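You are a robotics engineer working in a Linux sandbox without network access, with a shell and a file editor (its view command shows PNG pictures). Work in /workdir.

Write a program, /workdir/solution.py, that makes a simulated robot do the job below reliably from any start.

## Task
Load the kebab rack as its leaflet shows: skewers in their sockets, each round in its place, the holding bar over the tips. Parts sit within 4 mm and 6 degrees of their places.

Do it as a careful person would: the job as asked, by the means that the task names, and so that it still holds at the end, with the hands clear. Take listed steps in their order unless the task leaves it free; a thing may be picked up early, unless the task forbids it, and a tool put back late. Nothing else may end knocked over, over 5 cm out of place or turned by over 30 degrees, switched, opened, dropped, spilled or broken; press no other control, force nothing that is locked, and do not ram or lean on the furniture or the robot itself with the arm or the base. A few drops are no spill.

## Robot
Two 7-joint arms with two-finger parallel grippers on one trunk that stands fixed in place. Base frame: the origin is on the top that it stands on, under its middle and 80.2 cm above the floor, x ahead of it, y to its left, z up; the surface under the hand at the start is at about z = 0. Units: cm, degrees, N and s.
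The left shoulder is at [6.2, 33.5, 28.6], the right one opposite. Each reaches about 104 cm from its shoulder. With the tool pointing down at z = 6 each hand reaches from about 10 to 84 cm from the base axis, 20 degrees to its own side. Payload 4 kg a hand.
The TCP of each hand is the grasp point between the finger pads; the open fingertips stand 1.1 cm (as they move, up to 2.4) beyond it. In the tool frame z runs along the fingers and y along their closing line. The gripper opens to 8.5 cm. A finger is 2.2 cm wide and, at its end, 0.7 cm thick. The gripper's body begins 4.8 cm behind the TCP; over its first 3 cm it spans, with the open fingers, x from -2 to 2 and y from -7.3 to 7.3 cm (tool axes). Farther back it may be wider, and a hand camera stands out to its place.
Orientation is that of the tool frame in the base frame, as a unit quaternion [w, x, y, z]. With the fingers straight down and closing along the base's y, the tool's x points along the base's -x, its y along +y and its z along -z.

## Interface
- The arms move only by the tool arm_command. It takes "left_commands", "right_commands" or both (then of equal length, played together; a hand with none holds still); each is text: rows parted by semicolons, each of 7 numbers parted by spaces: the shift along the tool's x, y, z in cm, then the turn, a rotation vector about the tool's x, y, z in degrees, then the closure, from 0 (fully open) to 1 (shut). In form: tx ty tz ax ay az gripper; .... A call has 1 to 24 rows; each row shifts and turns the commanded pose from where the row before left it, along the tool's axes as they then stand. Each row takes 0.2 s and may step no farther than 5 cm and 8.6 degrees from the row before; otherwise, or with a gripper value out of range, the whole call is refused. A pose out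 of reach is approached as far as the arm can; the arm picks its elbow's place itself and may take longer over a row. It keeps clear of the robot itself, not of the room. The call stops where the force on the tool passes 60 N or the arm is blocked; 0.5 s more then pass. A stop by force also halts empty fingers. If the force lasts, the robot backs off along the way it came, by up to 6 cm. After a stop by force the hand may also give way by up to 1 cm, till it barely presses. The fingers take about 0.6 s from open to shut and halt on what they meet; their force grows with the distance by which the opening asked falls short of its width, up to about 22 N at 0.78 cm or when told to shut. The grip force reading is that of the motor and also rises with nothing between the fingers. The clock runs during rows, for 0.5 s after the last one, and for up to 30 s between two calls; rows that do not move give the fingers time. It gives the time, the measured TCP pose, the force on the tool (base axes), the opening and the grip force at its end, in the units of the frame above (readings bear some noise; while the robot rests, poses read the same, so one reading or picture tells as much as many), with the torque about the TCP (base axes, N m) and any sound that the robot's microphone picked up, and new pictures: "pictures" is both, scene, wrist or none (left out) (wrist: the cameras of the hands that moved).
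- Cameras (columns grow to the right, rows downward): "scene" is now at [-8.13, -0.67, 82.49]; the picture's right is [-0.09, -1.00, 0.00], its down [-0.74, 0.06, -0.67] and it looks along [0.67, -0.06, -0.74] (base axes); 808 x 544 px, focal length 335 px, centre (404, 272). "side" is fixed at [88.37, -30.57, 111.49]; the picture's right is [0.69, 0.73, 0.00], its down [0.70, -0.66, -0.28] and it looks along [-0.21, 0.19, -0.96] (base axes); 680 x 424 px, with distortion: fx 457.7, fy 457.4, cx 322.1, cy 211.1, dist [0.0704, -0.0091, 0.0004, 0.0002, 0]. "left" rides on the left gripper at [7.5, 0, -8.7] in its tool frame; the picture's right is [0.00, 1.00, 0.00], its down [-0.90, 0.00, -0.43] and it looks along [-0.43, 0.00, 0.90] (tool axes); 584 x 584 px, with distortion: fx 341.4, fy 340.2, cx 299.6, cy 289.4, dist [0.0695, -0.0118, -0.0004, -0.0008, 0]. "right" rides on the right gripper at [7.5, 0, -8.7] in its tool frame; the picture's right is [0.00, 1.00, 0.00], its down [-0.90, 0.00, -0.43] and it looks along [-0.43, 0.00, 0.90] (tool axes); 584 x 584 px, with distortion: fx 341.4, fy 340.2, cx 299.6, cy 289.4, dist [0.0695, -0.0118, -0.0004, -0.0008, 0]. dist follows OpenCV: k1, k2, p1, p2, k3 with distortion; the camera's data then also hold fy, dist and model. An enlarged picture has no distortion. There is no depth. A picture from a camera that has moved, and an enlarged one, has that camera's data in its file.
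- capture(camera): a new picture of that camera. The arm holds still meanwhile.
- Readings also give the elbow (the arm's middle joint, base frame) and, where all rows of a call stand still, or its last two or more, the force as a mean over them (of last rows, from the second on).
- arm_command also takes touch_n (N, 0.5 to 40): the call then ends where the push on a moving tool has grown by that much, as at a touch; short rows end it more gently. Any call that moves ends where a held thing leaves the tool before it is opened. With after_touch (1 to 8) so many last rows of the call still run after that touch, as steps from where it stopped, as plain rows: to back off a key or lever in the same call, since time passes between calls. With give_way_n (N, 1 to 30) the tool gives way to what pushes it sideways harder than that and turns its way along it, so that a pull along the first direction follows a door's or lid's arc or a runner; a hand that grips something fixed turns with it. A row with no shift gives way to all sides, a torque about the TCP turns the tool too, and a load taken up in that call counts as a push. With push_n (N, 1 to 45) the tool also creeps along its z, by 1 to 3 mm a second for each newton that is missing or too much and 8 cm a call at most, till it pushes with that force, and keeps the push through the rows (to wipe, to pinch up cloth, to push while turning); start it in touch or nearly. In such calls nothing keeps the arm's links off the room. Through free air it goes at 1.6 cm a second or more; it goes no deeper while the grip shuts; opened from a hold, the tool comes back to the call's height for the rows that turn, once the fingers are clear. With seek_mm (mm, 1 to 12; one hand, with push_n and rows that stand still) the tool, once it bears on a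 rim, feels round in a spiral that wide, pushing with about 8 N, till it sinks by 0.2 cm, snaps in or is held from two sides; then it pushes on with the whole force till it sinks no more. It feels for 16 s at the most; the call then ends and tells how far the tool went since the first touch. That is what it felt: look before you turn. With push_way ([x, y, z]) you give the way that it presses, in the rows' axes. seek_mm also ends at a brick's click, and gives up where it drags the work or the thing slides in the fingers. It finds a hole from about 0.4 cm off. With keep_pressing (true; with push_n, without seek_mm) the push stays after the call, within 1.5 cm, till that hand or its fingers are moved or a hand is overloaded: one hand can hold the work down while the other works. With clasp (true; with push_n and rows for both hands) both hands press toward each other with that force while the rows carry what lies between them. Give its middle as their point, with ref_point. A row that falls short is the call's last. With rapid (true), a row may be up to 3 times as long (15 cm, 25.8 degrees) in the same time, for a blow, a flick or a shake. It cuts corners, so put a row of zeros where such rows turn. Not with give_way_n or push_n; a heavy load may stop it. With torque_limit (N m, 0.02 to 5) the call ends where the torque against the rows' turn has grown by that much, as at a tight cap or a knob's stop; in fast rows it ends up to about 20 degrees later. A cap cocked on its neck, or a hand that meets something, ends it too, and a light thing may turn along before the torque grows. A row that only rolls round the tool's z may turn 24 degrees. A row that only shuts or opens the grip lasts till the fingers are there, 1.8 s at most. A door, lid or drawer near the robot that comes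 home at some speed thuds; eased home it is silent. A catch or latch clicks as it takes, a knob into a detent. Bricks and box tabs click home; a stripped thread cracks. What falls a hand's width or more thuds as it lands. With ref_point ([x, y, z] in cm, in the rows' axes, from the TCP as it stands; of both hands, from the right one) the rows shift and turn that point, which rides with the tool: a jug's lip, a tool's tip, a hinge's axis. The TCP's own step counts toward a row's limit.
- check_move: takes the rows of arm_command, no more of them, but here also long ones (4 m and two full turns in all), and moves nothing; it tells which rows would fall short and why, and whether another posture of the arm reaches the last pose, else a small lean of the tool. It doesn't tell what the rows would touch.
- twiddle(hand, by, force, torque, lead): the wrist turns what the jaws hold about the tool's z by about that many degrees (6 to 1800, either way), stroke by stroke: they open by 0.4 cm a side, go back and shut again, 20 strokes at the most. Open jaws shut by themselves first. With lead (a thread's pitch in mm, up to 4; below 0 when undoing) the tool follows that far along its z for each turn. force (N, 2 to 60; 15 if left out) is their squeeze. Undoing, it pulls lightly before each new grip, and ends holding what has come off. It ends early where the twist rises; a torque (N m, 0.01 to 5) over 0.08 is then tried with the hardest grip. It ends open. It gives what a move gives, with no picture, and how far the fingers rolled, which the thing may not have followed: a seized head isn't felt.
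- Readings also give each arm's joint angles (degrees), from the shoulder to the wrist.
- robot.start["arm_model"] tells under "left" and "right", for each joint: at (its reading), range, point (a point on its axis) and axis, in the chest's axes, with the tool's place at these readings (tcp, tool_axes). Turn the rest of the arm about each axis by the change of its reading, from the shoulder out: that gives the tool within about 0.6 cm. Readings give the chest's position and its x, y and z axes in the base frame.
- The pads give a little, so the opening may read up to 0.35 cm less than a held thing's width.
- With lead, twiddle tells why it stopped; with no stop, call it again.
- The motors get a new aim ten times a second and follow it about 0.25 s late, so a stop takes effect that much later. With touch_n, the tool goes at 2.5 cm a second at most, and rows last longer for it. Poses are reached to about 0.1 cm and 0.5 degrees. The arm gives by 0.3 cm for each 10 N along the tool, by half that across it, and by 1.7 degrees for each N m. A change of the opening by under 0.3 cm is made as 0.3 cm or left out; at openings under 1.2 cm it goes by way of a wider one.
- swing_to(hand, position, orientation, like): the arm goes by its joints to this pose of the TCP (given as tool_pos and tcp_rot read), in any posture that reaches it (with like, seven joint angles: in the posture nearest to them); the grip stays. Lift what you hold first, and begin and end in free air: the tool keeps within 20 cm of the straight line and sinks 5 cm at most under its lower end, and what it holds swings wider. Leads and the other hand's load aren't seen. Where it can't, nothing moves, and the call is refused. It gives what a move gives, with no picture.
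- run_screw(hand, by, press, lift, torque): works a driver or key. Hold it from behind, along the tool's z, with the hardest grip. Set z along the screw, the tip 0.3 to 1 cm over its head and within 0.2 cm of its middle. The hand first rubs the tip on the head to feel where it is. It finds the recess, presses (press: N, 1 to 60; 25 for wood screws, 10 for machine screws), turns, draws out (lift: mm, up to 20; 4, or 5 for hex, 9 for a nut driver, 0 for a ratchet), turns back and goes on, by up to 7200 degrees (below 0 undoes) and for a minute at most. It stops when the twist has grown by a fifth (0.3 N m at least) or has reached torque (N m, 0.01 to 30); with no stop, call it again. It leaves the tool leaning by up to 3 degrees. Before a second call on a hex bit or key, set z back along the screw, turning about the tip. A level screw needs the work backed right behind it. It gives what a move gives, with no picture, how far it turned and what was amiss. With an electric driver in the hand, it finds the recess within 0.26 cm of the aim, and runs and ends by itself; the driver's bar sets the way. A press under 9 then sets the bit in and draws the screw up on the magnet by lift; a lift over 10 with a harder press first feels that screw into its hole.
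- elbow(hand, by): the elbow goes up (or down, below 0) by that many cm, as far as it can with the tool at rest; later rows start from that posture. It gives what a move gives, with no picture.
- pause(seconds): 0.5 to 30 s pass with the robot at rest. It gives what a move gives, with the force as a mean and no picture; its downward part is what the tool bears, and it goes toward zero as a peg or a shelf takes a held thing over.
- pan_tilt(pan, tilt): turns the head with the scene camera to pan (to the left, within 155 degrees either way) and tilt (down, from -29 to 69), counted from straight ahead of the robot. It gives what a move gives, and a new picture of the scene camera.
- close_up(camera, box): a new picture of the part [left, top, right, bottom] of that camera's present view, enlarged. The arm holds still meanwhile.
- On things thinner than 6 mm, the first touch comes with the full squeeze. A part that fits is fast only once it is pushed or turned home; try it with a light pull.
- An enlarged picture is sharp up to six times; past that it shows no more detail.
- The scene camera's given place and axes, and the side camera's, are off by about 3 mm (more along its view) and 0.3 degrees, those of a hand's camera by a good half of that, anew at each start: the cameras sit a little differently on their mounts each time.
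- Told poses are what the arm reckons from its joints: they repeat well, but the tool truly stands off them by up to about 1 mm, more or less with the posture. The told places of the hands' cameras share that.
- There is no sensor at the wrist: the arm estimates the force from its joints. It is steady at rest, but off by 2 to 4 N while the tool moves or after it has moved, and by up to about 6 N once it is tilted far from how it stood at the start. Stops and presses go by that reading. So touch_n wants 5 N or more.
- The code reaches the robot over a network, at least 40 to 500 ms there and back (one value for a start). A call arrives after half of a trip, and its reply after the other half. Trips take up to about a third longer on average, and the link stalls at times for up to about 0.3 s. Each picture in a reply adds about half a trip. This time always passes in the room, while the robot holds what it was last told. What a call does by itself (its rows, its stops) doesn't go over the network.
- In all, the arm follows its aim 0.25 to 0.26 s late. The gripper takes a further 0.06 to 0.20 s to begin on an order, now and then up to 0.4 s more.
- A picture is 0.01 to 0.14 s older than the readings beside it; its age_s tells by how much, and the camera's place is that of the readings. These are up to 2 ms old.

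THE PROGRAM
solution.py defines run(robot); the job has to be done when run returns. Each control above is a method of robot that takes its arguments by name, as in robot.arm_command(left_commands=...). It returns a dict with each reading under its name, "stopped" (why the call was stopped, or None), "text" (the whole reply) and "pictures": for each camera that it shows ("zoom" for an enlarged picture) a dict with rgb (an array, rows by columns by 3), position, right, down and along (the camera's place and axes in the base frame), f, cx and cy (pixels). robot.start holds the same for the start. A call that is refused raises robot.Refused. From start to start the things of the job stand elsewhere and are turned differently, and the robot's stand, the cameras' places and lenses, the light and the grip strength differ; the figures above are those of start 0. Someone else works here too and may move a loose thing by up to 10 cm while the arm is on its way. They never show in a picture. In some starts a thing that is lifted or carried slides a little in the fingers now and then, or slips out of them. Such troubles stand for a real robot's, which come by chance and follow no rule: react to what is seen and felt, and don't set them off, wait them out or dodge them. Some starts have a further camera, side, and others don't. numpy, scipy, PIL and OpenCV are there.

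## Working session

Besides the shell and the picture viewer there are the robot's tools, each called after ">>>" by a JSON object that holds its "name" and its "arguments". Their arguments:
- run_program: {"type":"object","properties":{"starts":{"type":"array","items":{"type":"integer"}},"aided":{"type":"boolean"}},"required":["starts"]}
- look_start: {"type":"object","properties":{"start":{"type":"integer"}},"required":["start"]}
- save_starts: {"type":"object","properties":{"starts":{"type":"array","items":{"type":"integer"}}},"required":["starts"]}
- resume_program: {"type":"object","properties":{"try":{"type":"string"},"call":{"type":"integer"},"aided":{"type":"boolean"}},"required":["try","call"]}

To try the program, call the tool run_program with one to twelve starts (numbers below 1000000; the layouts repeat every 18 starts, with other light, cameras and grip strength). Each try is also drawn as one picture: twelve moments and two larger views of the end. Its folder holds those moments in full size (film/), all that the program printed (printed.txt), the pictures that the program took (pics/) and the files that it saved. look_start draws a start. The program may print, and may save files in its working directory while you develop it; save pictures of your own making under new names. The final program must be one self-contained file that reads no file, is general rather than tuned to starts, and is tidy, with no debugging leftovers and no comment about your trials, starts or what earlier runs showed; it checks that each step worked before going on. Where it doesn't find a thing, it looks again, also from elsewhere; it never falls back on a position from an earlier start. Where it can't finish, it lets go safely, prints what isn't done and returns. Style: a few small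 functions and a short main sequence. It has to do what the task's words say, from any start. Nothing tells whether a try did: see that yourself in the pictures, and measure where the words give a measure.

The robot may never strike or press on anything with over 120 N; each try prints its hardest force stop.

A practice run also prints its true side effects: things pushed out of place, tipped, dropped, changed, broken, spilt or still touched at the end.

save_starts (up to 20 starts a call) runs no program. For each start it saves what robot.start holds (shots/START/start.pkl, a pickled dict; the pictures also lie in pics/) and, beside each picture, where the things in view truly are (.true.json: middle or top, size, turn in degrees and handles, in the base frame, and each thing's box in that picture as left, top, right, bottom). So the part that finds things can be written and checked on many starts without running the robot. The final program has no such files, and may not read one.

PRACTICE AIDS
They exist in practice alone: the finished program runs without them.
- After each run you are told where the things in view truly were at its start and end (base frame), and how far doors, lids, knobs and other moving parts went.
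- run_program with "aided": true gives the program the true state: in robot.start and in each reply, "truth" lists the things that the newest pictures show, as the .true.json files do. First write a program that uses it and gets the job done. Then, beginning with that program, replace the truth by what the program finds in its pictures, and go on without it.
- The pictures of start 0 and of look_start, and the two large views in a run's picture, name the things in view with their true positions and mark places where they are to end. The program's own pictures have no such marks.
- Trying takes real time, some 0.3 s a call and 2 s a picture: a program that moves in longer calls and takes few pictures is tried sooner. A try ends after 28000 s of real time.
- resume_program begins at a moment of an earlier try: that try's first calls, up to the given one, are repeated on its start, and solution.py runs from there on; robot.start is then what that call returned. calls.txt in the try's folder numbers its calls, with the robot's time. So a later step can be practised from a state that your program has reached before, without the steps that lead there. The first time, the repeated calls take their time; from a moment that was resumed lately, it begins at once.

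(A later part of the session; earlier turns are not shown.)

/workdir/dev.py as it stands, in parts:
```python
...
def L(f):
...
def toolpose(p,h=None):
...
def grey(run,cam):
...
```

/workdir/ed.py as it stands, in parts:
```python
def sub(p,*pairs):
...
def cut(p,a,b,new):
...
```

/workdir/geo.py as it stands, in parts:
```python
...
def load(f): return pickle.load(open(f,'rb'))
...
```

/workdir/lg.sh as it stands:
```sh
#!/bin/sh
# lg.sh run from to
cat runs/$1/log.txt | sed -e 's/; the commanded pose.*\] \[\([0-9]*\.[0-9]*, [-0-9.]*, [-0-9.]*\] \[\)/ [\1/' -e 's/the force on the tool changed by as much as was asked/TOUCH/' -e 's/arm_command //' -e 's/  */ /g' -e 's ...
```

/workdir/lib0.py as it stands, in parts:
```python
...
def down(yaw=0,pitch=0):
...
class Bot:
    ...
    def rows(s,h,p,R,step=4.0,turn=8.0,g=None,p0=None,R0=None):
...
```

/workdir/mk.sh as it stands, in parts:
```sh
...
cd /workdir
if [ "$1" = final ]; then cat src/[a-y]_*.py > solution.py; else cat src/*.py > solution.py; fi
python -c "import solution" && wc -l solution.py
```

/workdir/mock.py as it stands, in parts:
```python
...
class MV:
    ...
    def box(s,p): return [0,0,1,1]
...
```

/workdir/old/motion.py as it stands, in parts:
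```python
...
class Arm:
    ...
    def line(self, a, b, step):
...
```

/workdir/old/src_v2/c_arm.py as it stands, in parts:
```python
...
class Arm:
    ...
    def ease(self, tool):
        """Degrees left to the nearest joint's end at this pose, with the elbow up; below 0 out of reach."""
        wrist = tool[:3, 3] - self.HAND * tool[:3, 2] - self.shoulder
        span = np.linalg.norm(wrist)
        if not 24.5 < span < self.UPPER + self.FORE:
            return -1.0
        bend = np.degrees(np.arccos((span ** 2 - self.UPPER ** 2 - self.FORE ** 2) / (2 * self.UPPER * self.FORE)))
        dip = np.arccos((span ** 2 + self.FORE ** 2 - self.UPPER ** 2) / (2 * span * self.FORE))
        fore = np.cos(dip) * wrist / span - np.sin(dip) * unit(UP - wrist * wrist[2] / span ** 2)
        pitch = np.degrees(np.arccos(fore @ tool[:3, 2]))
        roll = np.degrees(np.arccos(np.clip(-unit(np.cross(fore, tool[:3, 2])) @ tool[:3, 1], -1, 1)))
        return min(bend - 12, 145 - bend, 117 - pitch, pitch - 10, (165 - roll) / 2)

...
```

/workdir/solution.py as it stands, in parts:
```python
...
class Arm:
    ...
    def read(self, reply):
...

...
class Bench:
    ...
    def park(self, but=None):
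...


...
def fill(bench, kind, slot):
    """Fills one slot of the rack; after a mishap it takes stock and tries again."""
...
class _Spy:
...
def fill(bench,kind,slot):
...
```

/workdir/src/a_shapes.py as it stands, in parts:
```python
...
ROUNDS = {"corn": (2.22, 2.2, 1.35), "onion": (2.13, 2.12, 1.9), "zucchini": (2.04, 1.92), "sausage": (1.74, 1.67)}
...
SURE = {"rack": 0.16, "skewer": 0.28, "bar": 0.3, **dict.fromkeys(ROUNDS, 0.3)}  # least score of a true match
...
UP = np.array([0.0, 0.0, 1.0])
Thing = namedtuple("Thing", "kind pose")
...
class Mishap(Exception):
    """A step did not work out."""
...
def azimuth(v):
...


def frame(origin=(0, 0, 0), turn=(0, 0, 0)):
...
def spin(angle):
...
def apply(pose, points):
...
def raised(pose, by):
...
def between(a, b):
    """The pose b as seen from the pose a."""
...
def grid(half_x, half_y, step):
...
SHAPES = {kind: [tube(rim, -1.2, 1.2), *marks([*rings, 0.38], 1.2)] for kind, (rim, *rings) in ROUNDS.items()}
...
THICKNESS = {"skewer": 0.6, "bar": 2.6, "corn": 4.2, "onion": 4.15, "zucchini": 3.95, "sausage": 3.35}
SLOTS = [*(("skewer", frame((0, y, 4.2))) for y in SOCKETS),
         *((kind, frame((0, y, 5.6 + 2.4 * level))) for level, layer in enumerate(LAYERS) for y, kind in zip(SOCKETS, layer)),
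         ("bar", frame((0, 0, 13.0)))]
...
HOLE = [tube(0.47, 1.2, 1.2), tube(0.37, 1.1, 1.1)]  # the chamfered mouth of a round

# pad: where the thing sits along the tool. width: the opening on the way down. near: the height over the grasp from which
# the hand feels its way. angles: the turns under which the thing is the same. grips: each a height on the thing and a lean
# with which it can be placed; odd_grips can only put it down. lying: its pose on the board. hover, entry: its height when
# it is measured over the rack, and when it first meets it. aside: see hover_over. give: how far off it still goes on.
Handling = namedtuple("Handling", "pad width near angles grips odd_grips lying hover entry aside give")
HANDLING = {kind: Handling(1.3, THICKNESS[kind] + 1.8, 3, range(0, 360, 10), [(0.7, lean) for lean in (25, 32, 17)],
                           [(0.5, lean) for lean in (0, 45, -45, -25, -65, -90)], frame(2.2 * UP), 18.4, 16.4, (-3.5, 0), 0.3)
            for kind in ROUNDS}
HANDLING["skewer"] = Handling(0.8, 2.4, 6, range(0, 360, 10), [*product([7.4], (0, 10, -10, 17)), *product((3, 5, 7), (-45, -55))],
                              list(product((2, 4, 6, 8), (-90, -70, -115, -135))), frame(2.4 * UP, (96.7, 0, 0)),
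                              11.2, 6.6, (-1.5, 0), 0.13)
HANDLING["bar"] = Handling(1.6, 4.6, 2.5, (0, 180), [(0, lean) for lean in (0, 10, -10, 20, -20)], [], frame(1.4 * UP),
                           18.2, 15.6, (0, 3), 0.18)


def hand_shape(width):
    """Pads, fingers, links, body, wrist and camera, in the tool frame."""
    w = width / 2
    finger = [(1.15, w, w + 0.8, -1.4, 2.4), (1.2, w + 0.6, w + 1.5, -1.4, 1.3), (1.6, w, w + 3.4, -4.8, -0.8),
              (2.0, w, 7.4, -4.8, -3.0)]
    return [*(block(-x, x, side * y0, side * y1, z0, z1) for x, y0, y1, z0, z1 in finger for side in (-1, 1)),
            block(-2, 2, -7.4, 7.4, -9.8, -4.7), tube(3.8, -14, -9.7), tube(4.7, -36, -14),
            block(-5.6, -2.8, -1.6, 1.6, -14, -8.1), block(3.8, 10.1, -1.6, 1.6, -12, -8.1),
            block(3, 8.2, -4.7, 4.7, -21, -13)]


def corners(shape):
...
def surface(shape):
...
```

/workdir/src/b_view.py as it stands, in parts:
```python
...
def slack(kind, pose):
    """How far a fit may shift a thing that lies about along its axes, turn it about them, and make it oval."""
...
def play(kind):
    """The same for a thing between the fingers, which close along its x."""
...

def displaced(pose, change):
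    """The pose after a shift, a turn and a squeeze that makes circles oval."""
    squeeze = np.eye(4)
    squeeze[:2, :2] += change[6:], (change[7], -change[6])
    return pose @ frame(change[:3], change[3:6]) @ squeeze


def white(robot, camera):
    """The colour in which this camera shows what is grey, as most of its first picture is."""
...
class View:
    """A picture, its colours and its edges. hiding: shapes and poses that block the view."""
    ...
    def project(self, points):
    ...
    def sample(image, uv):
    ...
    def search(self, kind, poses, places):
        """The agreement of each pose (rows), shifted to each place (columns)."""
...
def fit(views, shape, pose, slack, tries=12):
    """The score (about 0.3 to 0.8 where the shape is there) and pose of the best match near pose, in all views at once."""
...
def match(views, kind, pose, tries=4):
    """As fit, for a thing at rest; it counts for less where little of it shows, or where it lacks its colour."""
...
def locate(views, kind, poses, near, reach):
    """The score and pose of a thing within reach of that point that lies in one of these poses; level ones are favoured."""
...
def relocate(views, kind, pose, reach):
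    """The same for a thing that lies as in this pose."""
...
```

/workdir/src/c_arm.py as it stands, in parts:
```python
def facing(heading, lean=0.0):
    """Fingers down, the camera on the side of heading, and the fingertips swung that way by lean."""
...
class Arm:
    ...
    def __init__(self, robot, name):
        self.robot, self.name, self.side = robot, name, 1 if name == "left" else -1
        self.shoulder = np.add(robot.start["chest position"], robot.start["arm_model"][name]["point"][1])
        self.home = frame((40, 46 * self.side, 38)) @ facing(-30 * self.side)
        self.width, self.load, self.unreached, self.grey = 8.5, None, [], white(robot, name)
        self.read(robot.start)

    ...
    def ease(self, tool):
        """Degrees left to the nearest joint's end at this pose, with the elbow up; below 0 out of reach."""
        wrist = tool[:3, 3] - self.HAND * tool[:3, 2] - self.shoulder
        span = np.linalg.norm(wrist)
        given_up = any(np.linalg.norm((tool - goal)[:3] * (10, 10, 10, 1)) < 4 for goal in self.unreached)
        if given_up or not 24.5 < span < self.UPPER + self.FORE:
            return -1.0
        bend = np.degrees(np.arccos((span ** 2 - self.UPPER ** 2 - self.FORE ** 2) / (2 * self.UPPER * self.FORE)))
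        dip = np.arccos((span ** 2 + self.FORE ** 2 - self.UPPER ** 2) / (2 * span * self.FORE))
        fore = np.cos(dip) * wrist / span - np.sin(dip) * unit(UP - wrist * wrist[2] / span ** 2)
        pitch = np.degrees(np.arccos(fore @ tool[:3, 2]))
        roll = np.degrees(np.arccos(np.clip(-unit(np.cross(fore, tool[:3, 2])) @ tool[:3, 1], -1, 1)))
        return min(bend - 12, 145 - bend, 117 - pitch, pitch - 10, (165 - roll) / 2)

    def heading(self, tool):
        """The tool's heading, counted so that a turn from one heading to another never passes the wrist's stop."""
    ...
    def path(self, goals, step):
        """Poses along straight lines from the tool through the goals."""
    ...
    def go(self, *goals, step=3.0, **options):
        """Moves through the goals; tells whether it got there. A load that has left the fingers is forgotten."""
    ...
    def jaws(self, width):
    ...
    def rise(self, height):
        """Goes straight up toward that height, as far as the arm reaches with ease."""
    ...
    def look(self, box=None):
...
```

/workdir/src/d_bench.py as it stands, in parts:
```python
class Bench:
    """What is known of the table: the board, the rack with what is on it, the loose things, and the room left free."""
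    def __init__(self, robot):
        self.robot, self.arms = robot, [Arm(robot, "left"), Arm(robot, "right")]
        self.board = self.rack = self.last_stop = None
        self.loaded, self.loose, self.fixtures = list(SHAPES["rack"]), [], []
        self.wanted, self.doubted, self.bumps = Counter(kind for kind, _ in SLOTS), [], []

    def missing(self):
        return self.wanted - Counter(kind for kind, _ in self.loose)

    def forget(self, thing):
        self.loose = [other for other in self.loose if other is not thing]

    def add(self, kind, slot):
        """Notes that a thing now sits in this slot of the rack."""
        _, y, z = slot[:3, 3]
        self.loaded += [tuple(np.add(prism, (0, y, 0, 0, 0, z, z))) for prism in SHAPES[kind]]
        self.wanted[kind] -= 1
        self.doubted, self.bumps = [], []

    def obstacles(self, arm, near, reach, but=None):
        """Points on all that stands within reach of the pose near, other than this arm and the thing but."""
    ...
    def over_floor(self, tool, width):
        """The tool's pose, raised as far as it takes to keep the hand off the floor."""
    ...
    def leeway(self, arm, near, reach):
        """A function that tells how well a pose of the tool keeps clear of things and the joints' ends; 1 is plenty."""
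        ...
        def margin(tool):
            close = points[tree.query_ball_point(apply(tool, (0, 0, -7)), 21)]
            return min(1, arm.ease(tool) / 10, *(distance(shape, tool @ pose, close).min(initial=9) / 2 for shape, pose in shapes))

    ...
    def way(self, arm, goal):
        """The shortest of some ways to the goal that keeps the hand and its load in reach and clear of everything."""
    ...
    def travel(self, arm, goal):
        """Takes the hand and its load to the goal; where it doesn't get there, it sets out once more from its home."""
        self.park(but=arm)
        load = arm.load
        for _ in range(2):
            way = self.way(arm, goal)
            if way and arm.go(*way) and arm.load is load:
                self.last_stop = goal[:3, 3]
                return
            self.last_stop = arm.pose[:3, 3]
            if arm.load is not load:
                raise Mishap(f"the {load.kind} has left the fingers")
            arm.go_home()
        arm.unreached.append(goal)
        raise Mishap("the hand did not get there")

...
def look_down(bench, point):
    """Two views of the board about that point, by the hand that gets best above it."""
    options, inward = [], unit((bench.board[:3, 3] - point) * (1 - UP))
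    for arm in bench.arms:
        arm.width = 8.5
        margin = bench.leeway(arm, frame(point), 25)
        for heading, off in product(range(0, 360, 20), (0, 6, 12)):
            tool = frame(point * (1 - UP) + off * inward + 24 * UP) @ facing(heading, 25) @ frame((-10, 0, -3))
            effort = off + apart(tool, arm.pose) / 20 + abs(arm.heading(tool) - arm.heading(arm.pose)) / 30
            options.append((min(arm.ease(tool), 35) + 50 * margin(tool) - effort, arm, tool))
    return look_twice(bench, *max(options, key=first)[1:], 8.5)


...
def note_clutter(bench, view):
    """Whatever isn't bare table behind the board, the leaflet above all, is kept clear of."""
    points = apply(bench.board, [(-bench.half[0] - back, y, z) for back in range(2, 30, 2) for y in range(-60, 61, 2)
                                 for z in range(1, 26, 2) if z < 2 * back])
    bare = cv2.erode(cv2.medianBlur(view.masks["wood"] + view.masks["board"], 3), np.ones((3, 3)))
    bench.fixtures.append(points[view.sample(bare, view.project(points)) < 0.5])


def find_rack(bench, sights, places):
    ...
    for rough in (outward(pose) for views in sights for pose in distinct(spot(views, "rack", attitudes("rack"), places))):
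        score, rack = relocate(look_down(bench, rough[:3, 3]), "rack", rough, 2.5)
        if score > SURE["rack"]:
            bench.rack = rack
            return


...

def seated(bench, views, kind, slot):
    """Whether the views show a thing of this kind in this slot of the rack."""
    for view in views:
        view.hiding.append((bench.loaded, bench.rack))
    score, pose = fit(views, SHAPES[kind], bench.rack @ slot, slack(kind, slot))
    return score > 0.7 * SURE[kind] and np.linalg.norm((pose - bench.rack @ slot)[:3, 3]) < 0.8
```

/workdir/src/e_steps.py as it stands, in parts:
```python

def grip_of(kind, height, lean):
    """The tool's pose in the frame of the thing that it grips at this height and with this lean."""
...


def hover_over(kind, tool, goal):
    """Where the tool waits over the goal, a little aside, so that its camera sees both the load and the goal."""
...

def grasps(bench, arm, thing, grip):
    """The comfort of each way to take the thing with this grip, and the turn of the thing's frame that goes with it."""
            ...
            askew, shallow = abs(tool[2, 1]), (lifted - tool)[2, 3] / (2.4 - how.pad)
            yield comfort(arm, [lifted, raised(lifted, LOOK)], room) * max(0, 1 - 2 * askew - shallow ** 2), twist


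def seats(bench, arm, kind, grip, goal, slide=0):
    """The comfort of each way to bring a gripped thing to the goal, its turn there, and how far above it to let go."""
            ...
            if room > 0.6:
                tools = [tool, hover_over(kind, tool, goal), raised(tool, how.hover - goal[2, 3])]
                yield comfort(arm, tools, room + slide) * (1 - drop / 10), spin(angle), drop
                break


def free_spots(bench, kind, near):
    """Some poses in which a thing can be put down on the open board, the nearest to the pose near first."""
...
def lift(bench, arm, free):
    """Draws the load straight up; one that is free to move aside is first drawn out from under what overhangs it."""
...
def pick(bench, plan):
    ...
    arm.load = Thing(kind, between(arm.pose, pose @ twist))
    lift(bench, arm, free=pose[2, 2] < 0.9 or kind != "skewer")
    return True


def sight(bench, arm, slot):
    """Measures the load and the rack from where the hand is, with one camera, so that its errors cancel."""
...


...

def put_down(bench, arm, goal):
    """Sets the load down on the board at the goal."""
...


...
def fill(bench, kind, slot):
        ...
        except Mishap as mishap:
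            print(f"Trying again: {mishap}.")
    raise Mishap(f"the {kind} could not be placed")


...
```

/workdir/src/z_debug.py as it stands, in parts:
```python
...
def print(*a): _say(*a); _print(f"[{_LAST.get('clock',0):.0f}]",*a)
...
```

View /workdir/v/a.png

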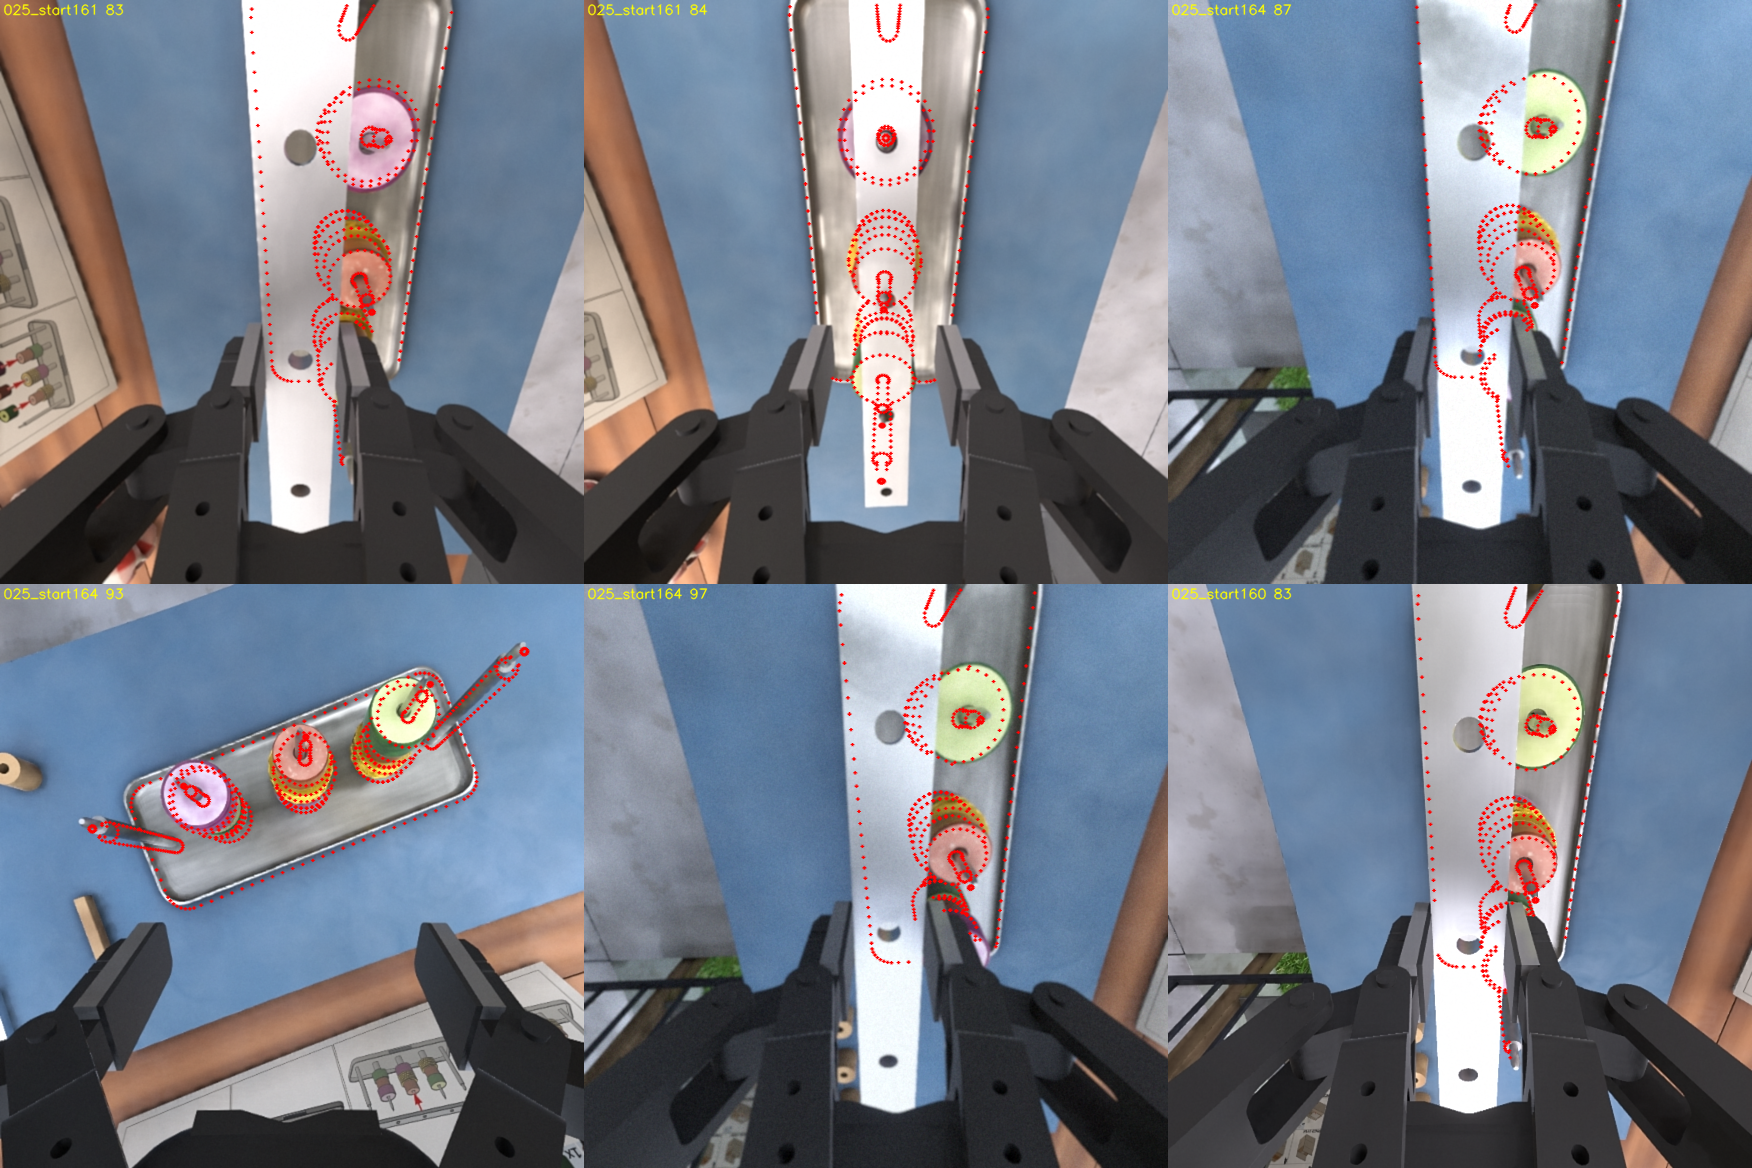

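```bash
cd /workdir && cat > st.py <<'E'
import sys,glob,re,numpy as np
from collections import defaultdict
S=defaultdict(list); R=defaultdict(list)
for f in sorted(glob.glob(f'runs/{sys.argv[1]}_*/log.txt')):
    kind=None;n=0;live=False
    for l in open(f):
        m=re.search(r'PLAN \d+s (\w+)',l)
        if m: kind=m[1] if m[1] in('skewer','bar') else 'round'
        m=re.search(r'fit #\d+ rack ([-\d.]+)',l)
        if m: R[kind].append(float(m[1]))
        if ' mates ' in l: n=0;live=True
        if live and 'TOUCH' in l or live and 'as much as was asked' in l: n+=1
        if ' lower ' in l: S[kind].append(n); live=False
for k,v in S.items(): print(k,len(v),'touches',np.bincount(v),'rack score',np.percentile(R[k],[0,10,50,100]))
E
python st.py 025; sh lg.sh 025_start167 535 575 | grep -v "fit #" | cut -c1-200; sh lg.sh 025_start166 370 410 | grep -v "fit #" | cut -c1-150
```

```text
skewer 24 touches [22  0  1  1] rack score [0.33  0.348 0.43  0.55 ]
round 72 touches [65  2  2  2  0  1] rack score [0.22 0.27 0.32 0.49]
bar 7 touches [6 1] rack score [0.05 0.09 0.2  0.27]
[542|258] ! right stopped in row 6 (right hand): the arm was blocked (forearm on something outside) [63.65, -30.77, 12.17] [-0.4, 0.7, 2.5] open 5.96 [-43. 55. -54. 89. 20. 39. 55.]
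[543|259] ! right stopped in row 3 (right hand): the arm was blocked [63.53, -30.61, 13.68] [-0.9, 0.5, 2.9] open 5.96 [-43. 54. -55. 89. 19. 42. 55.]
[552|261] ! right stopped in row 17 (right hand): the arm was blocked (forearm on something outside) [63.4, -32.6, 13.58] [1.4, -2.0, -0.7] open 5.96 [-24. 41. -16. 90. -25. 43. 88.]
[557|263] Trying again: the hand did not get there.
[557|263] PLAN 1s onion [66.87 -31.61 2.1 ] right lean 25 h -81 t 20 -> 80 [0. 7. 10.4] drop 0.0 
[566|267] locate #80 3s onion 0.39 [66.82 -31.64 2.28] tilt 0 err [0.12 0.06 0.08] truetilt 0
[380|169] ! right stopped in row 6 (right hand): the held thing left the tool [64.66, -24.13, 13.74] [1.5, -1.0, -0.5] open 0.0 [24. 36. 11. 95. 18. 3
[380|169] Trying again: the corn has left the fingers.
[387|174] spot #54 corn 2s 0.63[66.1 -26.2]t0*
[387|174] survey 4s 6 of 6
[387|174] PLAN 3s corn [66.14 -26.19 2.04] right lean 25 h 70 t 25 -> 109 [0. 0. 8.] drop 0.0 
[400|178] locate #56 2s corn 0.51 [66.16 -26.03 2.04] tilt 0 err [-0.04 0.17 -0.16] truetilt 0
[406|181] Trying again: the corn has moved.
```

```bash
cd /workdir && ls runs/025_start167/film runs/025_start167/pics | head -24 | tr '\n' ' '; grep -n "blocked" -r runs/*/log.txt | cut -c1-60 | head; python - <<'E'
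import cv2,glob
fs=sorted(glob.glob('/workdir/runs/025_start167/film/*'))
a=cv2.imread('/workdir/runs/025_start167/pics/000_scene.png'); b=cv2.imread(fs[9])
b=cv2.resize(b,(int(b.shape[1]*544/b.shape[0]),544))
import numpy as np
cv2.imwrite('/workdir/v/a.png',np.hstack([a,b]))
E
```

```text
runs/025_start167/film: 00_0s.png 01_13s.png 02_83s.png 03_112s.png 04_144s.png 05_179s.png 06_212s.png 07_278s.png 08_348s.png 09_437s.png 10_547s.png 11_641s.png  runs/025_start167/pics: 000_left.json 000_left.png 000_right.json 000_right.png 000_scene.json 000_scene.png 000_side.json 000_side.png 006_scene.json runs/024_start24/log.txt:73:[530|174]    ! arm_command right
runs/025_start167/log.txt:129:[542|258]    ! arm_command rig
runs/025_start167/log.txt:130:[543|259]    ! arm_command rig
runs/025_start167/log.txt:131:[552|261]    ! arm_command rig
```

View /workdir/v/a.png

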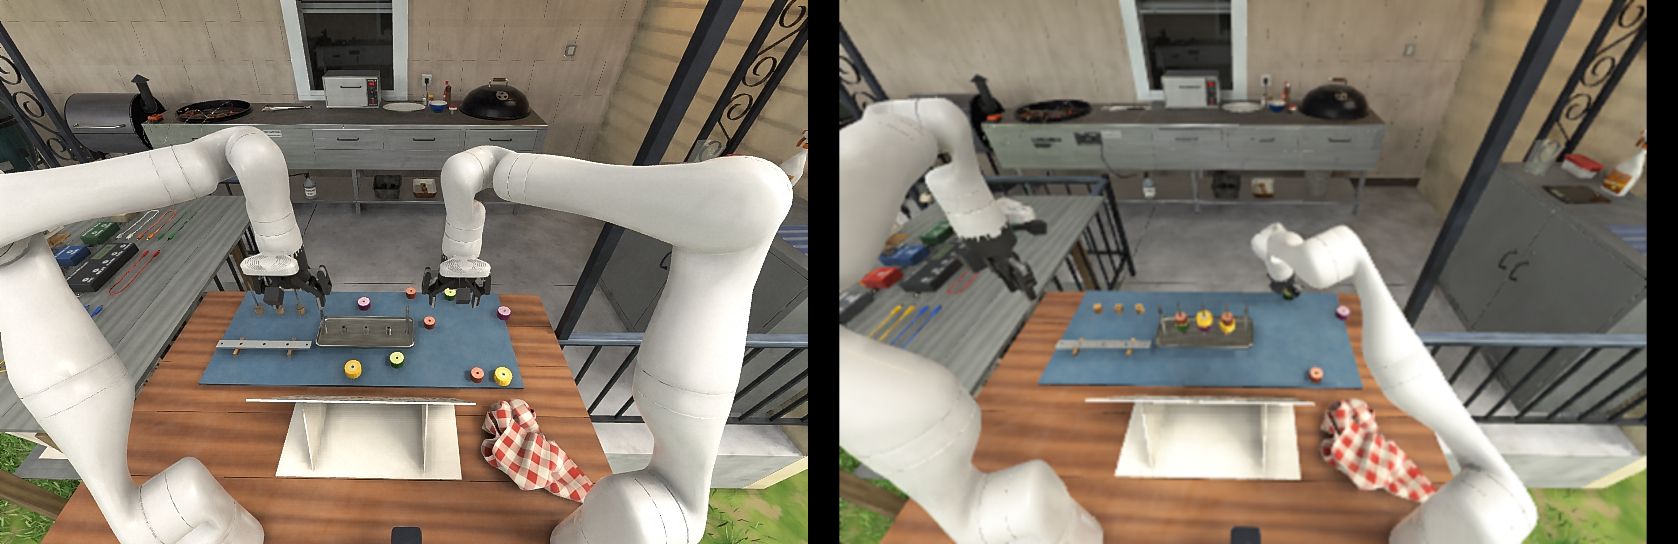

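```bash
cd /workdir && sed -n 73p runs/024_start24/log.txt | cut -c1-220; cat > t28.py <<'E'
from dev import *
s=pickle.load(open('shots/5/start.pkl','rb'))
def fk(name,q):
    m=s['arm_model'][name]; T=np.eye(4); pts=[]
    for at,p,ax,a in zip(m['at'],m['point'],m['axis'],q):
        pts.append(apply(T,p)+s['chest position']); T=T@frame(p)@frame(turn=np.array(ax)*(a-at))@frame(-np.array(p))
    return np.array(pts)
for q in ([-43,55,-54,89,20,39,55],[-24,41,-16,90,-25,43,88]): print(fk('right',q)[[1,3,5]])
j=json.load(open('runs/025_start167/pics/000_scene.json')); j['rgb']=np.zeros((544,808,3),np.uint8); v=View(j,np.ones(3,np.float32))
for uv in ((557,335),(575,338),(682,0),(712,0)):
    d=np.array([(uv[0]-j['cx'])/j['f'],(uv[1]-j['cy'])/j['f'],1])@v.axes; print(uv,v.eye,azimuth(d).round(1))
j=json.load(open('start0/pics/000_scene.json')); j['rgb']=np.zeros((544,808,3),np.uint8); v=View(j,np.ones(3,np.float32))
for uv in ((640,130),(668,130),(728,0),(765,0)):
    d=np.array([(uv[0]-j['cx'])/j['f'],(uv[1]-j['cy'])/j['f'],1])@v.axes; print(uv,v.eye,azimuth(d).round(1))
E
python t28.py; ls runs/025_start167/pics/*side* ; python - <<'E'
import cv2
a=cv2.imread('/workdir/runs/025_start167/pics/000_side.png'); cv2.imwrite('/workdir/v/a.png',a)
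E
```

```text
[530|174]    ! arm_command right stopped in row 2 (right hand): the arm was blocked (hand on something outside); the commanded pose is now the measured one ["right hand out of reach, approached as far as the arm can: row
[[  5.62 -33.39  28.59]
 [ 30.44 -56.89  53.15]
 [ 55.89 -45.34  38.76]]
[[  5.77 -33.49  28.59]
 [ 30.86 -44.69  60.46]
 [ 55.35 -45.42  40.77]]
(557, 335) [-7.54  0.08 83.52] -35.6
(575, 338) [-7.54  0.08 83.52] -38.9
(682, 0) [-7.54  0.08 83.52] -32.5
(712, 0) [-7.54  0.08 83.52] -35.2
(640, 130) [-8.13 -0.67 82.49] -40.4
(668, 130) [-8.13 -0.67 82.49] -43.5
(728, 0) [-8.13 -0.67 82.49] -42.1
(765, 0) [-8.13 -0.67 82.49] -45.1
runs/025_start167/pics/000_side.json
runs/025_start167/pics/000_side.png
```

View /workdir/v/a.png

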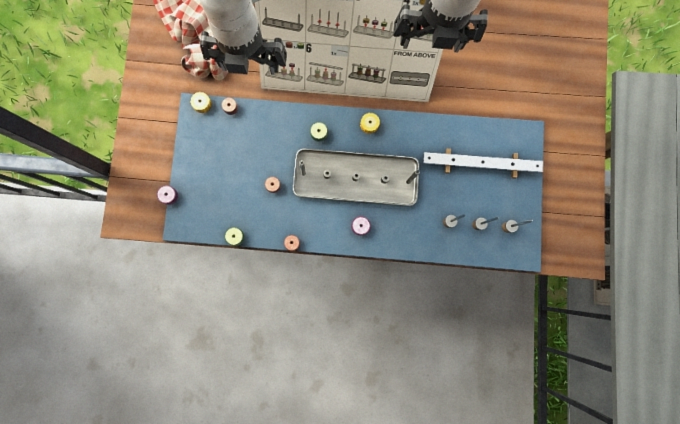

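```bash
cd /workdir && sed -n '321,334p' runs/025_start164/calls.txt | cut -c1-200; python - <<'E'
from dev import *
st,arms,n=pickle.load(open('runs/025_start164/plan093.st','rb'))
class R: start=pickle.load(open('shots/2/start.pkl','rb'))
b=Bench(R); vars(b).update(st); b.loose=[]; a=b.arms[0]
p=L('runs/025_start164/097.pkl'); a.pose=toolpose(p); a.width=0; a.opening=2.6; b.arms[1].pose=b.arms[1].home
a.load=Thing('bar',np.linalg.inv(grip_of('bar',0,0))); rack=b.rack; b.rack=None
g=[(e,s@t) for s in free_spots(b,'bar',a.pose) for e,t,_ in seats(b,a,'bar',np.linalg.inv(a.load.pose),s)]
e,goal=max(g,key=first); tool=raised(b.over_floor(goal@np.linalg.inv(a.load.pose),4.6),5)
print(len(g),e,goal[:3,3],azimuth(goal[:3,1]),a.heading(a.pose),a.heading(tool),b.leeway(a,tool,0)(tool)); w=b.way(a,tool); print(w and [q[:3,3] for q in w])
a.pose=a.home; w=b.way(a,tool); print(w and [q[:3,3] for q in w]); m=b.leeway(a,a.home,30); print(np.round([m(q) for q in a.path([tool],3)],1))
E
```

```text
321 732.9 s arm_command
322 732.9 s capture
323 737.5 s arm_command
324 741.2 s arm_command
325 744.7 s swing_to
326 749.8 s arm_command
327 753.4 s arm_command
328 756.5 s swing_to
329 759.1 s arm_command
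330 760.1 s swing_to
331 760.9 s arm_command
332 762.0 s swing_to
333 764.6 s arm_command
334 765.6 s swing_to
57 1.082370560346963 [56.5  4.5  1.4] -45.00000000000003 -91.62047694172114 -45.00000000000006 1
[array([56.88, -0.02, 17.05]), array([56.5 ,  4.5 ,  8.55]), array([56.5 ,  4.5 ,  8.55])]
[array([40., 46., 38.]), array([56.5 ,  4.5 ,  8.55]), array([56.5 ,  4.5 ,  8.55])]
[1 1 1 1 1 1 1 1 1 1 1 1 1 1 1 1 1 1 1 1]
```

```bash
cd /workdir && python - <<'E'
from ed import *
cut('a_shapes.py','# pad: where the thing','def hand_shape(','''# pad: where the thing sits along the tool. width: the opening on the way down. near: the height over the grasp from which
# the hand feels its way. angles: the turns under which the thing is the same. grips: each a place along the thing and a lean
# with which it can be placed; odd_grips can only put it down. lying: its pose on the board. hover, entry, bite: its height
# when it is measured over the rack, when it first meets it, and when it is surely on. asides: see hovers. give: how far
# off it still goes on.
Handling = namedtuple("Handling", "pad width near angles grips odd_grips lying hover entry bite asides give")
HANDLING = {kind: Handling(1.3, THICKNESS[kind] + 1.8, 3, range(0, 360, 10), [(0.7, lean) for lean in (25, 32, 17)],
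                           [(0.5, lean) for lean in (0, 45, -45, -25, -65, -90)], frame(2.2 * UP),
                           18.4, 16.4, 14.9, [(-3.5, 0)], 0.3) for kind in ROUNDS}
HANDLING["skewer"] = Handling(0.8, 2.4, 6, range(0, 360, 10), [*product([7.4], (0, 10, -10, 17)), *product((3, 5, 7), (-45, -55))],
                              list(product((2, 4, 6, 8), (-90, -70, -115, -135))), frame(2.4 * UP, (96.7, 0, 0)),
                              11.2, 6.6, 5.1, [(-1.5, 0)], 0.13)
HANDLING["bar"] = Handling(1.6, 4.6, 2.5, (0, 180), [(0, lean) for lean in (0, 10, -10, 20, -20)],
                           list(product((5, -5, 10, -10), (0, 25, -25))), frame(1.4 * UP),
                           18.2, 15.6, 13.35, [(-13, -5), (3, 5)], 0.18)


''')
sub('c_arm.py',('''        self.width, self.load, self.unreached, self.grey = 8.5, None, [], white(robot, name)''','''        self.width, self.load, self.grey = 8.5, None, white(robot, name)'''),
('''        given_up = any(np.linalg.norm((tool - goal)[:3] * (10, 10, 10, 1)) < 4 for goal in self.unreached)
        if given_up or not 24.5''','''        if not 24.5'''))
sub('d_bench.py',('''        arm.unreached.append(goal)
''',''),
('''        self.wanted, self.doubted, self.bumps = Counter(kind for kind, _ in SLOTS), [], []
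''','''        self.wanted, self.doubted, self.bumps = Counter(kind for kind, _ in SLOTS), [], []
        self.setbacks, self.dice = 0, np.random.default_rng(0)

    def whim(self):
        """A factor for a choice's merit: 1 at first, and more at random after setbacks, so that other ways are tried."""
        return self.dice.uniform(0.8 ** self.setbacks, 1)
'''),
('''        self.doubted, self.bumps = [], []

''','''        self.doubted, self.bumps, self.setbacks = [], [], 0

    def lose_rack(self):
        """The rack has to be found anew; till then, the place where it was is kept clear of."""
        self.bumps.append(apply(self.rack, surface(self.loaded)))
        self.rack = None

'''),
('''apply(tool, (0, 0, -7)), 21)]''','''apply(tool, (0, 0, -14)), 26)]'''),
('''            options.append((min(arm.ease(tool), 35) + 50 * margin(tool) - effort, arm, tool))''',
'''            options.append((min(arm.ease(tool), 35) * bench.whim() + 50 * margin(tool) - effort, arm, tool))'''),
('''    """Whatever isn't bare table behind the board, the leaflet above all, is kept clear of."""''',
'''    """Whatever isn't bare table behind the board, the leaflet above all, is kept clear of, as is the room off its ends."""'''),
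('''    bench.fixtures.append(points[view.sample(bare, view.project(points)) < 0.5])
''','''    walls = [(x, side * (bench.half[1] + 14), z) for x in range(-6, 20, 3) for side in (-1, 1) for z in range(3, 60, 4)]
    bench.fixtures += [points[view.sample(bare, view.project(points)) < 0.5], apply(bench.board, walls)]
'''),
('''        score, rack = relocate(look_down(bench, rough[:3, 3]), "rack", rough, 2.5)
        if score > SURE["rack"]:
            bench.rack = rack
            return
''','''        views, turns = look_down(bench, rough[:3, 3]), [spin(azimuth(rough[:3, 0]) + turn) for turn in (0, -2, 2, -4, 4)]
        _, rack = locate(views, "rack", turns, rough[:3, 3], 2.5)
        score, rack = fit(views, bench.loaded, rack, slack("rack", rack))
        if score > SURE["rack"]:
            bench.rack, bench.bumps = rack, []
            return
'''))
cut('d_bench.py','def seated(',None,'''def seated(bench, views, kind, slot):
    """Whether the views show a thing of this kind in this slot of the rack; one that is stuck above it counts as loose."""
    for view in views:
        view.hiding.append((bench.loaded, bench.rack))
    score, pose = fit(views, SHAPES[kind], bench.rack @ slot, slack(kind, slot))
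    shown, home = score > 0.7 * SURE[kind], np.linalg.norm((pose - bench.rack @ slot)[:3, 3]) < 0.8
    if shown and not home and kind == "bar":
        bench.loose.append(Thing(kind, pose))
    return shown and home
''')
cut('e_steps.py','def grip_of(','def grasps(','''def grip_of(kind, place, lean):
    """The tool's pose in the frame of the thing that it grips at this place along it and with this lean."""
    return frame((0, place, 0) if kind == "bar" else place * UP) @ facing(90, lean) @ frame(-HANDLING[kind].pad * UP)


def hovers(kind, tool, goal):
    """Where the tool stops over the goal, ahead and to the left of it, so that its camera sees both load and goal."""
    how = HANDLING[kind]
    return [frame(spin(azimuth(tool[:3, 1]) + 90)[:3, :2] @ aside) @ raised(tool, how.hover - goal[2, 3]) for aside in how.asides]


def comfort(bench, arm, tools, room):
    """Up to about 1, the more so with joints and hand far from their limits; below 0 where it won't do."""
    ease = min(map(arm.ease, tools))
    return (min((ease - 3) / 25, (room - 0.25) / 1.5, 1) + ease / 500 * (ease > 3 and room > 0.25)) * bench.whim()


''')
sub('e_steps.py',('yield comfort(arm, [lifted','yield comfort(bench, arm, [lifted'),
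('''tools = [tool, hover_over(kind, tool, goal), raised(tool, how.hover - goal[2, 3])]
                yield comfort(arm, tools''','''tools = [tool, *hovers(kind, tool, goal), raised(tool, how.hover - goal[2, 3])]
                yield comfort(bench, arm, tools'''),
('''    lift(bench, arm, free=pose[2, 2] < 0.9 or kind != "skewer")''','''    lift(bench, arm, free=pose[2, 3] < 5 and (pose[2, 2] < 0.9 or kind != "skewer"))'''),
('''            print(f"Trying again: {mishap}.")
''','''            print(f"Trying again: {mishap}.")
            bench.setbacks += 1
'''))
cut('e_steps.py','def sight(','def put_down(','''def gauge(arm, view):
    """Measures how the load sits between the fingers."""
    kind, pose = arm.load.kind, arm.pose @ arm.load.pose
    if kind != "bar":
        view = arm.look(view.box(apply(pose, corners(SHAPES[kind])[:, None] + grid(0.7, 0.7, 1.4)).reshape(-1, 3)))
    score, pose = max((fit([view], SHAPES[kind], pose, play(kind) * wider, tries=30) for wider in (1, 2.5)), key=first)
    if score < 0.5 * SURE[kind]:
        raise Mishap(f"the {kind} can't be made out in the fingers")
    arm.load = Thing(kind, between(arm.pose, fit([view], HOLE, pose, FINE)[1] if kind in ROUNDS else pose))


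def sight(bench, arm, goal):
    """Measures the load and the rack with one camera, so that its errors cancel; gives the goal as it then stands."""
    kind, views = arm.load.kind, []
    for tool in hovers(kind, bench.rack @ goal @ np.linalg.inv(arm.load.pose), goal):
        bench.travel(arm, tool)
        views.append((arm.look(), arm.pose))
    gauge(arm, views[-1][0])
    for view, tool in views:
        view.hiding.append((SHAPES[kind], tool @ arm.load.pose))
    views = list(map(first, views))
    score, rack = fit(views, bench.loaded, bench.rack, slack("rack", bench.rack))
    if score < 0.7 * SURE["rack"]:
        bench.lose_rack()
        raise Mishap("the rack is not where it was")
    bench.rack, top = rack, HANDLING[kind].entry - 3
    mates = [prism for prism in bench.loaded if prism[6] > top and (kind == "bar" or abs(prism[1] - goal[1, 3]) < 1)]
    return fit(views, mates, rack, FINE)[1] @ goal


def lower(arm, goal, drop, wider):
    """Feels the load down onto the goal, trying all round it; tells whether it is on, or has left the fingers."""
    kind, grip = arm.load.kind, np.linalg.inv(arm.load.pose)
    how, toward = HANDLING[kind], azimuth((goal @ grip)[:3, 1]) + 90 + 30 * wider - azimuth(goal[:3, 0])
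    ring = [frame(how.give * (1 + 0.8 * wider) * spin(toward + angle)[:3, 0]) for angle in (0, 180, 60, 240, 120, 300)]
    height = how.entry + 0.6

    def reach(miss, level, **options):
        return arm.load and arm.go(raised(goal @ miss @ grip, level - goal[2, 3]), **options)

    clear = reach(np.eye(4), height + 1.1)
    for miss in (np.eye(4), *(spin(turn) for turn in (0.8, -0.8) if kind == "bar"), *ring):
        if not (clear and reach(miss, height, step=0.5, touch_n=9)):
            break
        if reach(miss, how.bite, step=0.2, touch_n=7):
            reach(miss, goal[2, 3] + drop + 0.1, step=0.5, touch_n=7)
            return True
        height = min(how.entry, arm.pose[2, 3] - grip[2, 3] + 0.2) + 0.6
        clear = reach(miss, height + 0.2, step=0.7)
    return not arm.load


def place(bench, plan, slot):
    """Brings the load into its slot, lets go and checks that it sits there."""
    arm, kind, how = plan.arm, plan.thing.kind, HANDLING[plan.thing.kind]
    for wider in range(1 if kind in ROUNDS else 3):
        if lower(arm, sight(bench, arm, plan.goal), plan.drop, wider):
            arm.jaws(how.width - 0.7)
        arm.rise(how.hover + plan.grip[2, 3])
        if not arm.load:
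            break
    if arm.load or not seated(bench, [arm.look()], kind, slot):
        raise Mishap(f"the {kind} does not sit in its place")


''')
sub('b_view.py',('''def displaced(pose, change):''','''FINE = (0.12, 0.12, 0, 0, 0, 0, 0, 0)  # the same for a last, small shift


def displaced(pose, change):'''))
E
grep -n "def reach" -B8 src/e_steps.py | head -5; grep -n "level" src/*.py | cut -c1-120; export OMP_NUM_THREADS=1 OPENBLAS_NUM_THREADS=1; (python mock.py 0 13 2 > v/o1 2>&1 &  python mock.py 5 6 8 > v/o2 2>&1; wait); cat v/o1 v/o2
```

```text
174-
175-def lower(arm, goal, drop, wider):
176-    """Feels the load down onto the goal, trying all round it; tells whether it is on, or has left the fingers."""
177-    kind, grip = arm.load.kind, np.linalg.inv(arm.load.pose)
178-    how, toward = HANDLING[kind], azimuth((goal @ grip)[:3, 1]) + 90 + 30 * wider - azimuth(goal[:3, 0])
src/a_shapes.py:108:         *((kind, frame((0, y, 5.6 + 2.4 * level))) for level, layer in enumerate(LAYERS) for y, kin
src/b_view.py:21:def level(pose):
src/b_view.py:31:    return 0.4, 0.4, 0.4, 6 * (not level(pose)), 6 * tipped, 0, oval, oval
src/b_view.py:211:    """The score and pose of a thing within reach of that point that lies in one of these poses; level
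src/b_view.py:215:    for i in {0, *ranked[:4], *[i for i in ranked if level(poses[i])][:3]}:
src/b_view.py:217:        found.append((score * (1.2 if i == 0 else 1.1 if level(poses[i]) else 1), pose))
src/d_bench.py:252:    levels = dict.fromkeys(bench.floor(np.vstack([near, near + grid(3, 3, 3)])))
src/d_bench.py:253:    poses = [raised(pose, level - BOARD_Z) for level in levels for pose in attitudes(thing.kind)]
src/e_steps.py:182:    def reach(miss, level, **options):
src/e_steps.py:183:        return arm.load and arm.go(raised(goal @ miss @ grip, level - goal[2, 3]), **options)
The rack is loaded.
0 13 of 13 calls 217 rows 1441 151s
The rack is loaded.
13 13 of 13 calls 183 rows 1188 59s
The rack is loaded.
2 13 of 13 calls 194 rows 1265 58s
The rack is loaded.
5 13 of 13 calls 213 rows 1468 59s
The rack is loaded.
6 13 of 13 calls 200 rows 1377 61s
The rack is loaded.
8 13 of 13 calls 204 rows 1356 55s
```

```bash
cd /workdir && sed -i 's/\blevel(pose/lies_level(pose/g' src/b_view.py && sed -i 's/18.2, 15.6, 13.35/18.2, 15.6, 13.15/' src/a_shapes.py && grep -c lies_level src/b_view.py && cat > rs.py <<'E'
"""rs.py RUN KIND NTH DROPS SEED: builds a practice solution.py that resumes RUN before the NTH plan of KIND; prints the call number"""
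import sys,re,base64,zlib
from dev import *
run,kind,nth,drops,seed=sys.argv[1:6]; slots=int(sys.argv[6]) if len(sys.argv)>6 else 1
lines=[l for l in open(f'runs/{run}/log.txt') if 'PLAN' in l or 'DONE' in l]; files=sorted(glob.glob(f'runs/{run}/plan*.st'))
plans=[l for l in lines if 'PLAN' in l]; line=[l for l in plans if re.search(r'PLAN \d+s '+kind,l)][int(nth)]
done=sum('DONE' in l for l in lines[:lines.index(line)]); call=int(re.match(r'\[\d+\|(\d+)\]',line)[1])
st,arms,n=pickle.load(open(files[plans.index(line)],'rb')); st.pop('dice',None)
if len(st['fixtures'][0])==0: st['fixtures']=st['fixtures'][1:]
s0=pickle.load(open('shots/0/start.pkl','rb'))
data=dict(st=st,done=done,arms=[a[:2] for a in arms],grey={c:grey(run,c) for c in('left','right','scene')},extra={k:s0[k] for k in('arm_model','chest position')})
blob=base64.b64encode(zlib.compress(pickle.dumps(data))).decode()
src=''.join(open(f).read() for f in sorted(glob.glob('src/*.py')))
open('solution.py','w').write(src+f'''
import base64,zlib
_D=pickle.loads(zlib.decompress(base64.b64decode("{blob}"))); _DROPS=[{drops}]; _RNG=np.random.default_rng({seed}); _SLOTS={slots}
'''+open('x_resume.py').read())
print(run,'call',call,line[:90])
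E
cat > x_resume.py <<'E'
white=lambda robot,c:_D['grey'][c]
_DROP=[None]; _Spy_get=_Spy.__getattr__; _LEFT=[0]
def _get(s,name):
    call=_Spy_get(s,name)
    def c2(**k):
        if name=='arm_command' and _DROP[0]:
            key=[q for q in k if q.endswith('commands')][0]; rows=k[key].split('; '); w=_DROP[0]; _DROP[0]=None
            n=int(_RNG.integers(min(2,len(rows)-1),len(rows))); rows=rows[:n+2]
            k[key]='; '.join(r if i<n else ' '.join(r.split()[:6]+[str(1-w/8.5)]) for i,r in enumerate(rows))
            rep=call(**k); h=key.split('_')[0]; print('DROPPED at',rep[h+'_tool_pos']); return dict(rep,stopped='dropped',**{h+'_opening':0.0})
        return call(**k)
    return c2
_Spy.__getattr__=_get
_place=place
def place(bench,plan,slot):
    if _LEFT[0]: _DROP[0]=THICKNESS[plan.thing.kind]+1.2; _LEFT[0]-=1; _MIS[0]=0
    _place(bench,plan,slot)
def _run(robot):
    robot.start=dict(_D['extra'],**robot.start); bench=Bench(robot); vars(bench).update(_D['st']); bench.loose=[Thing(*t) for t in bench.loose]
    _LAST['clock']=robot.start['clock']
    for a in bench.arms: a.width=a.opening
    if len(bench.fixtures[1])!=270: bench.fixtures.insert(1,apply(bench.board,[(x,s*(bench.half[1]+14),z) for x in range(-6,20,3) for s in(-1,1) for z in range(3,60,4)]))
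    try:
        for kind,slot in SLOTS[_D['done']:][:_SLOTS]: _LEFT[0]=_DROPS[0]; fill(bench,kind,slot)
        bench.park()
    except Mishap as m: print('STOPPED',m)
E
python rs.py 025_start164 bar 0 0 0; python rs.py 025_start161 bar 0 0 0; python -c "import solution"; tail -n 3 runs/025_start161/calls.txt | head -1; sed -n '258,262p' runs/025_start161/calls.txt
```

```text
4
025_start164 call 272 [570|272] PLAN 1s bar [48.17 28.2   1.59] left lean 0 h -89 t 2 -> -90 [-0.  0. 13.] drop 
025_start161 call 260 [534|260] PLAN 1s bar [52.53 23.43  2.48] left lean 0 h 270 t 0 -> 90 [ 0.  0. 13.] drop 0
353 799.2 s arm_command
258 532.3 s arm_command
259 533.7 s arm_command
260 533.7 s capture
261 539.9 s arm_command
262 540.9 s arm_command
```

>>> {"name": "resume_program", "arguments": {"try": "025_start161", "call": 260, "aided": true}}

```text
start 161: the program ran to its end; ended at 636 s after 38 calls; force stops 0; side effects: none; picture: runs/026_start161/film.png
truly, at the start (base frame, cm): steel skewer middle [67.5, 16.0, 7.8], turned 90.0 degrees; steel skewer middle [67.5, 23.0, 7.8], turned 90.0 degrees; steel skewer middle [67.5, 30.0, 7.8], turned 90.0 degrees; corn round middle [42.7, -15.3, 2.2], turned -25.0 degrees; onion round middle [59.8, -37.8, 2.2], turned 21.0 degrees; zucchini round middle [59.9, -28.4, 2.2], turned -6.0 degrees; sausage round middle [68.1, -27.7, 2.2], turned 13.0 degrees; corn round middle [72.4, -35.2, 2.2], turned -91.0 degrees; sausage round middle [69.0, -15.1, 2.2], turned -47.0 degrees; zucchini round middle [53.0, -26.8, 2.2], turned 125.0 degrees; sausage round middle [45.1, -31.7, 2.2], turned -12.0 degrees; onion round middle [44.0, -24.4, 2.2], turned 178.0 degrees; holding bar middle [52.5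, 23.0, 2.6], turned 90.0 degrees; kebab leaflet middle [26.0, -3.1, 13.3], turned 92.0 degrees; kebab rack middle [58.5, -7.0, 7.6], turned 90.0 degrees; blue prep board middle [59.0, -7.0, 1.7], turned 90.0 degrees
truly, at the end (base frame, cm): steel skewer middle [58.5, -14.0, 8.4], turned 20.0 degrees; steel skewer middle [58.5, -7.0, 8.4], turned -8.0 degrees; steel skewer middle [58.5, 0.0, 8.4], turned -32.0 degrees; corn round middle [58.5, -14.0, 5.6], turned 1.0 degrees; onion round middle [58.5, -0.1, 10.4], turned 53.0 degrees; zucchini round middle [58.5, -14.1, 10.4], turned 7.0 degrees; sausage round middle [58.5, -0.1, 8.0], turned 54.0 degrees; corn round middle [58.5, -7.0, 8.0], turned 55.0 degrees; sausage round middle [58.5, -14.0, 8.0], turned 72.0 degrees; zucchini round middle [58.5, -0.1, 5.6], turned 108.0 degrees; sausage round middle [58.5, -6.9, 10.4], turned 13.0 degrees; onion round middle [58.5, -7.0, 5.6], turned -146.0 degrees; holding bar middle [58.5, -7.1, 13.0], turned 90.0 degrees; tea towel middle [25.2, -47.9, 2.3], its own corners [[35.9, -48.9, 0.3], [29.6, -38.6, 0.4], [29.6, -45.0, 6.1], [12.4, -63.4, 0.8]], 23% lying open
```

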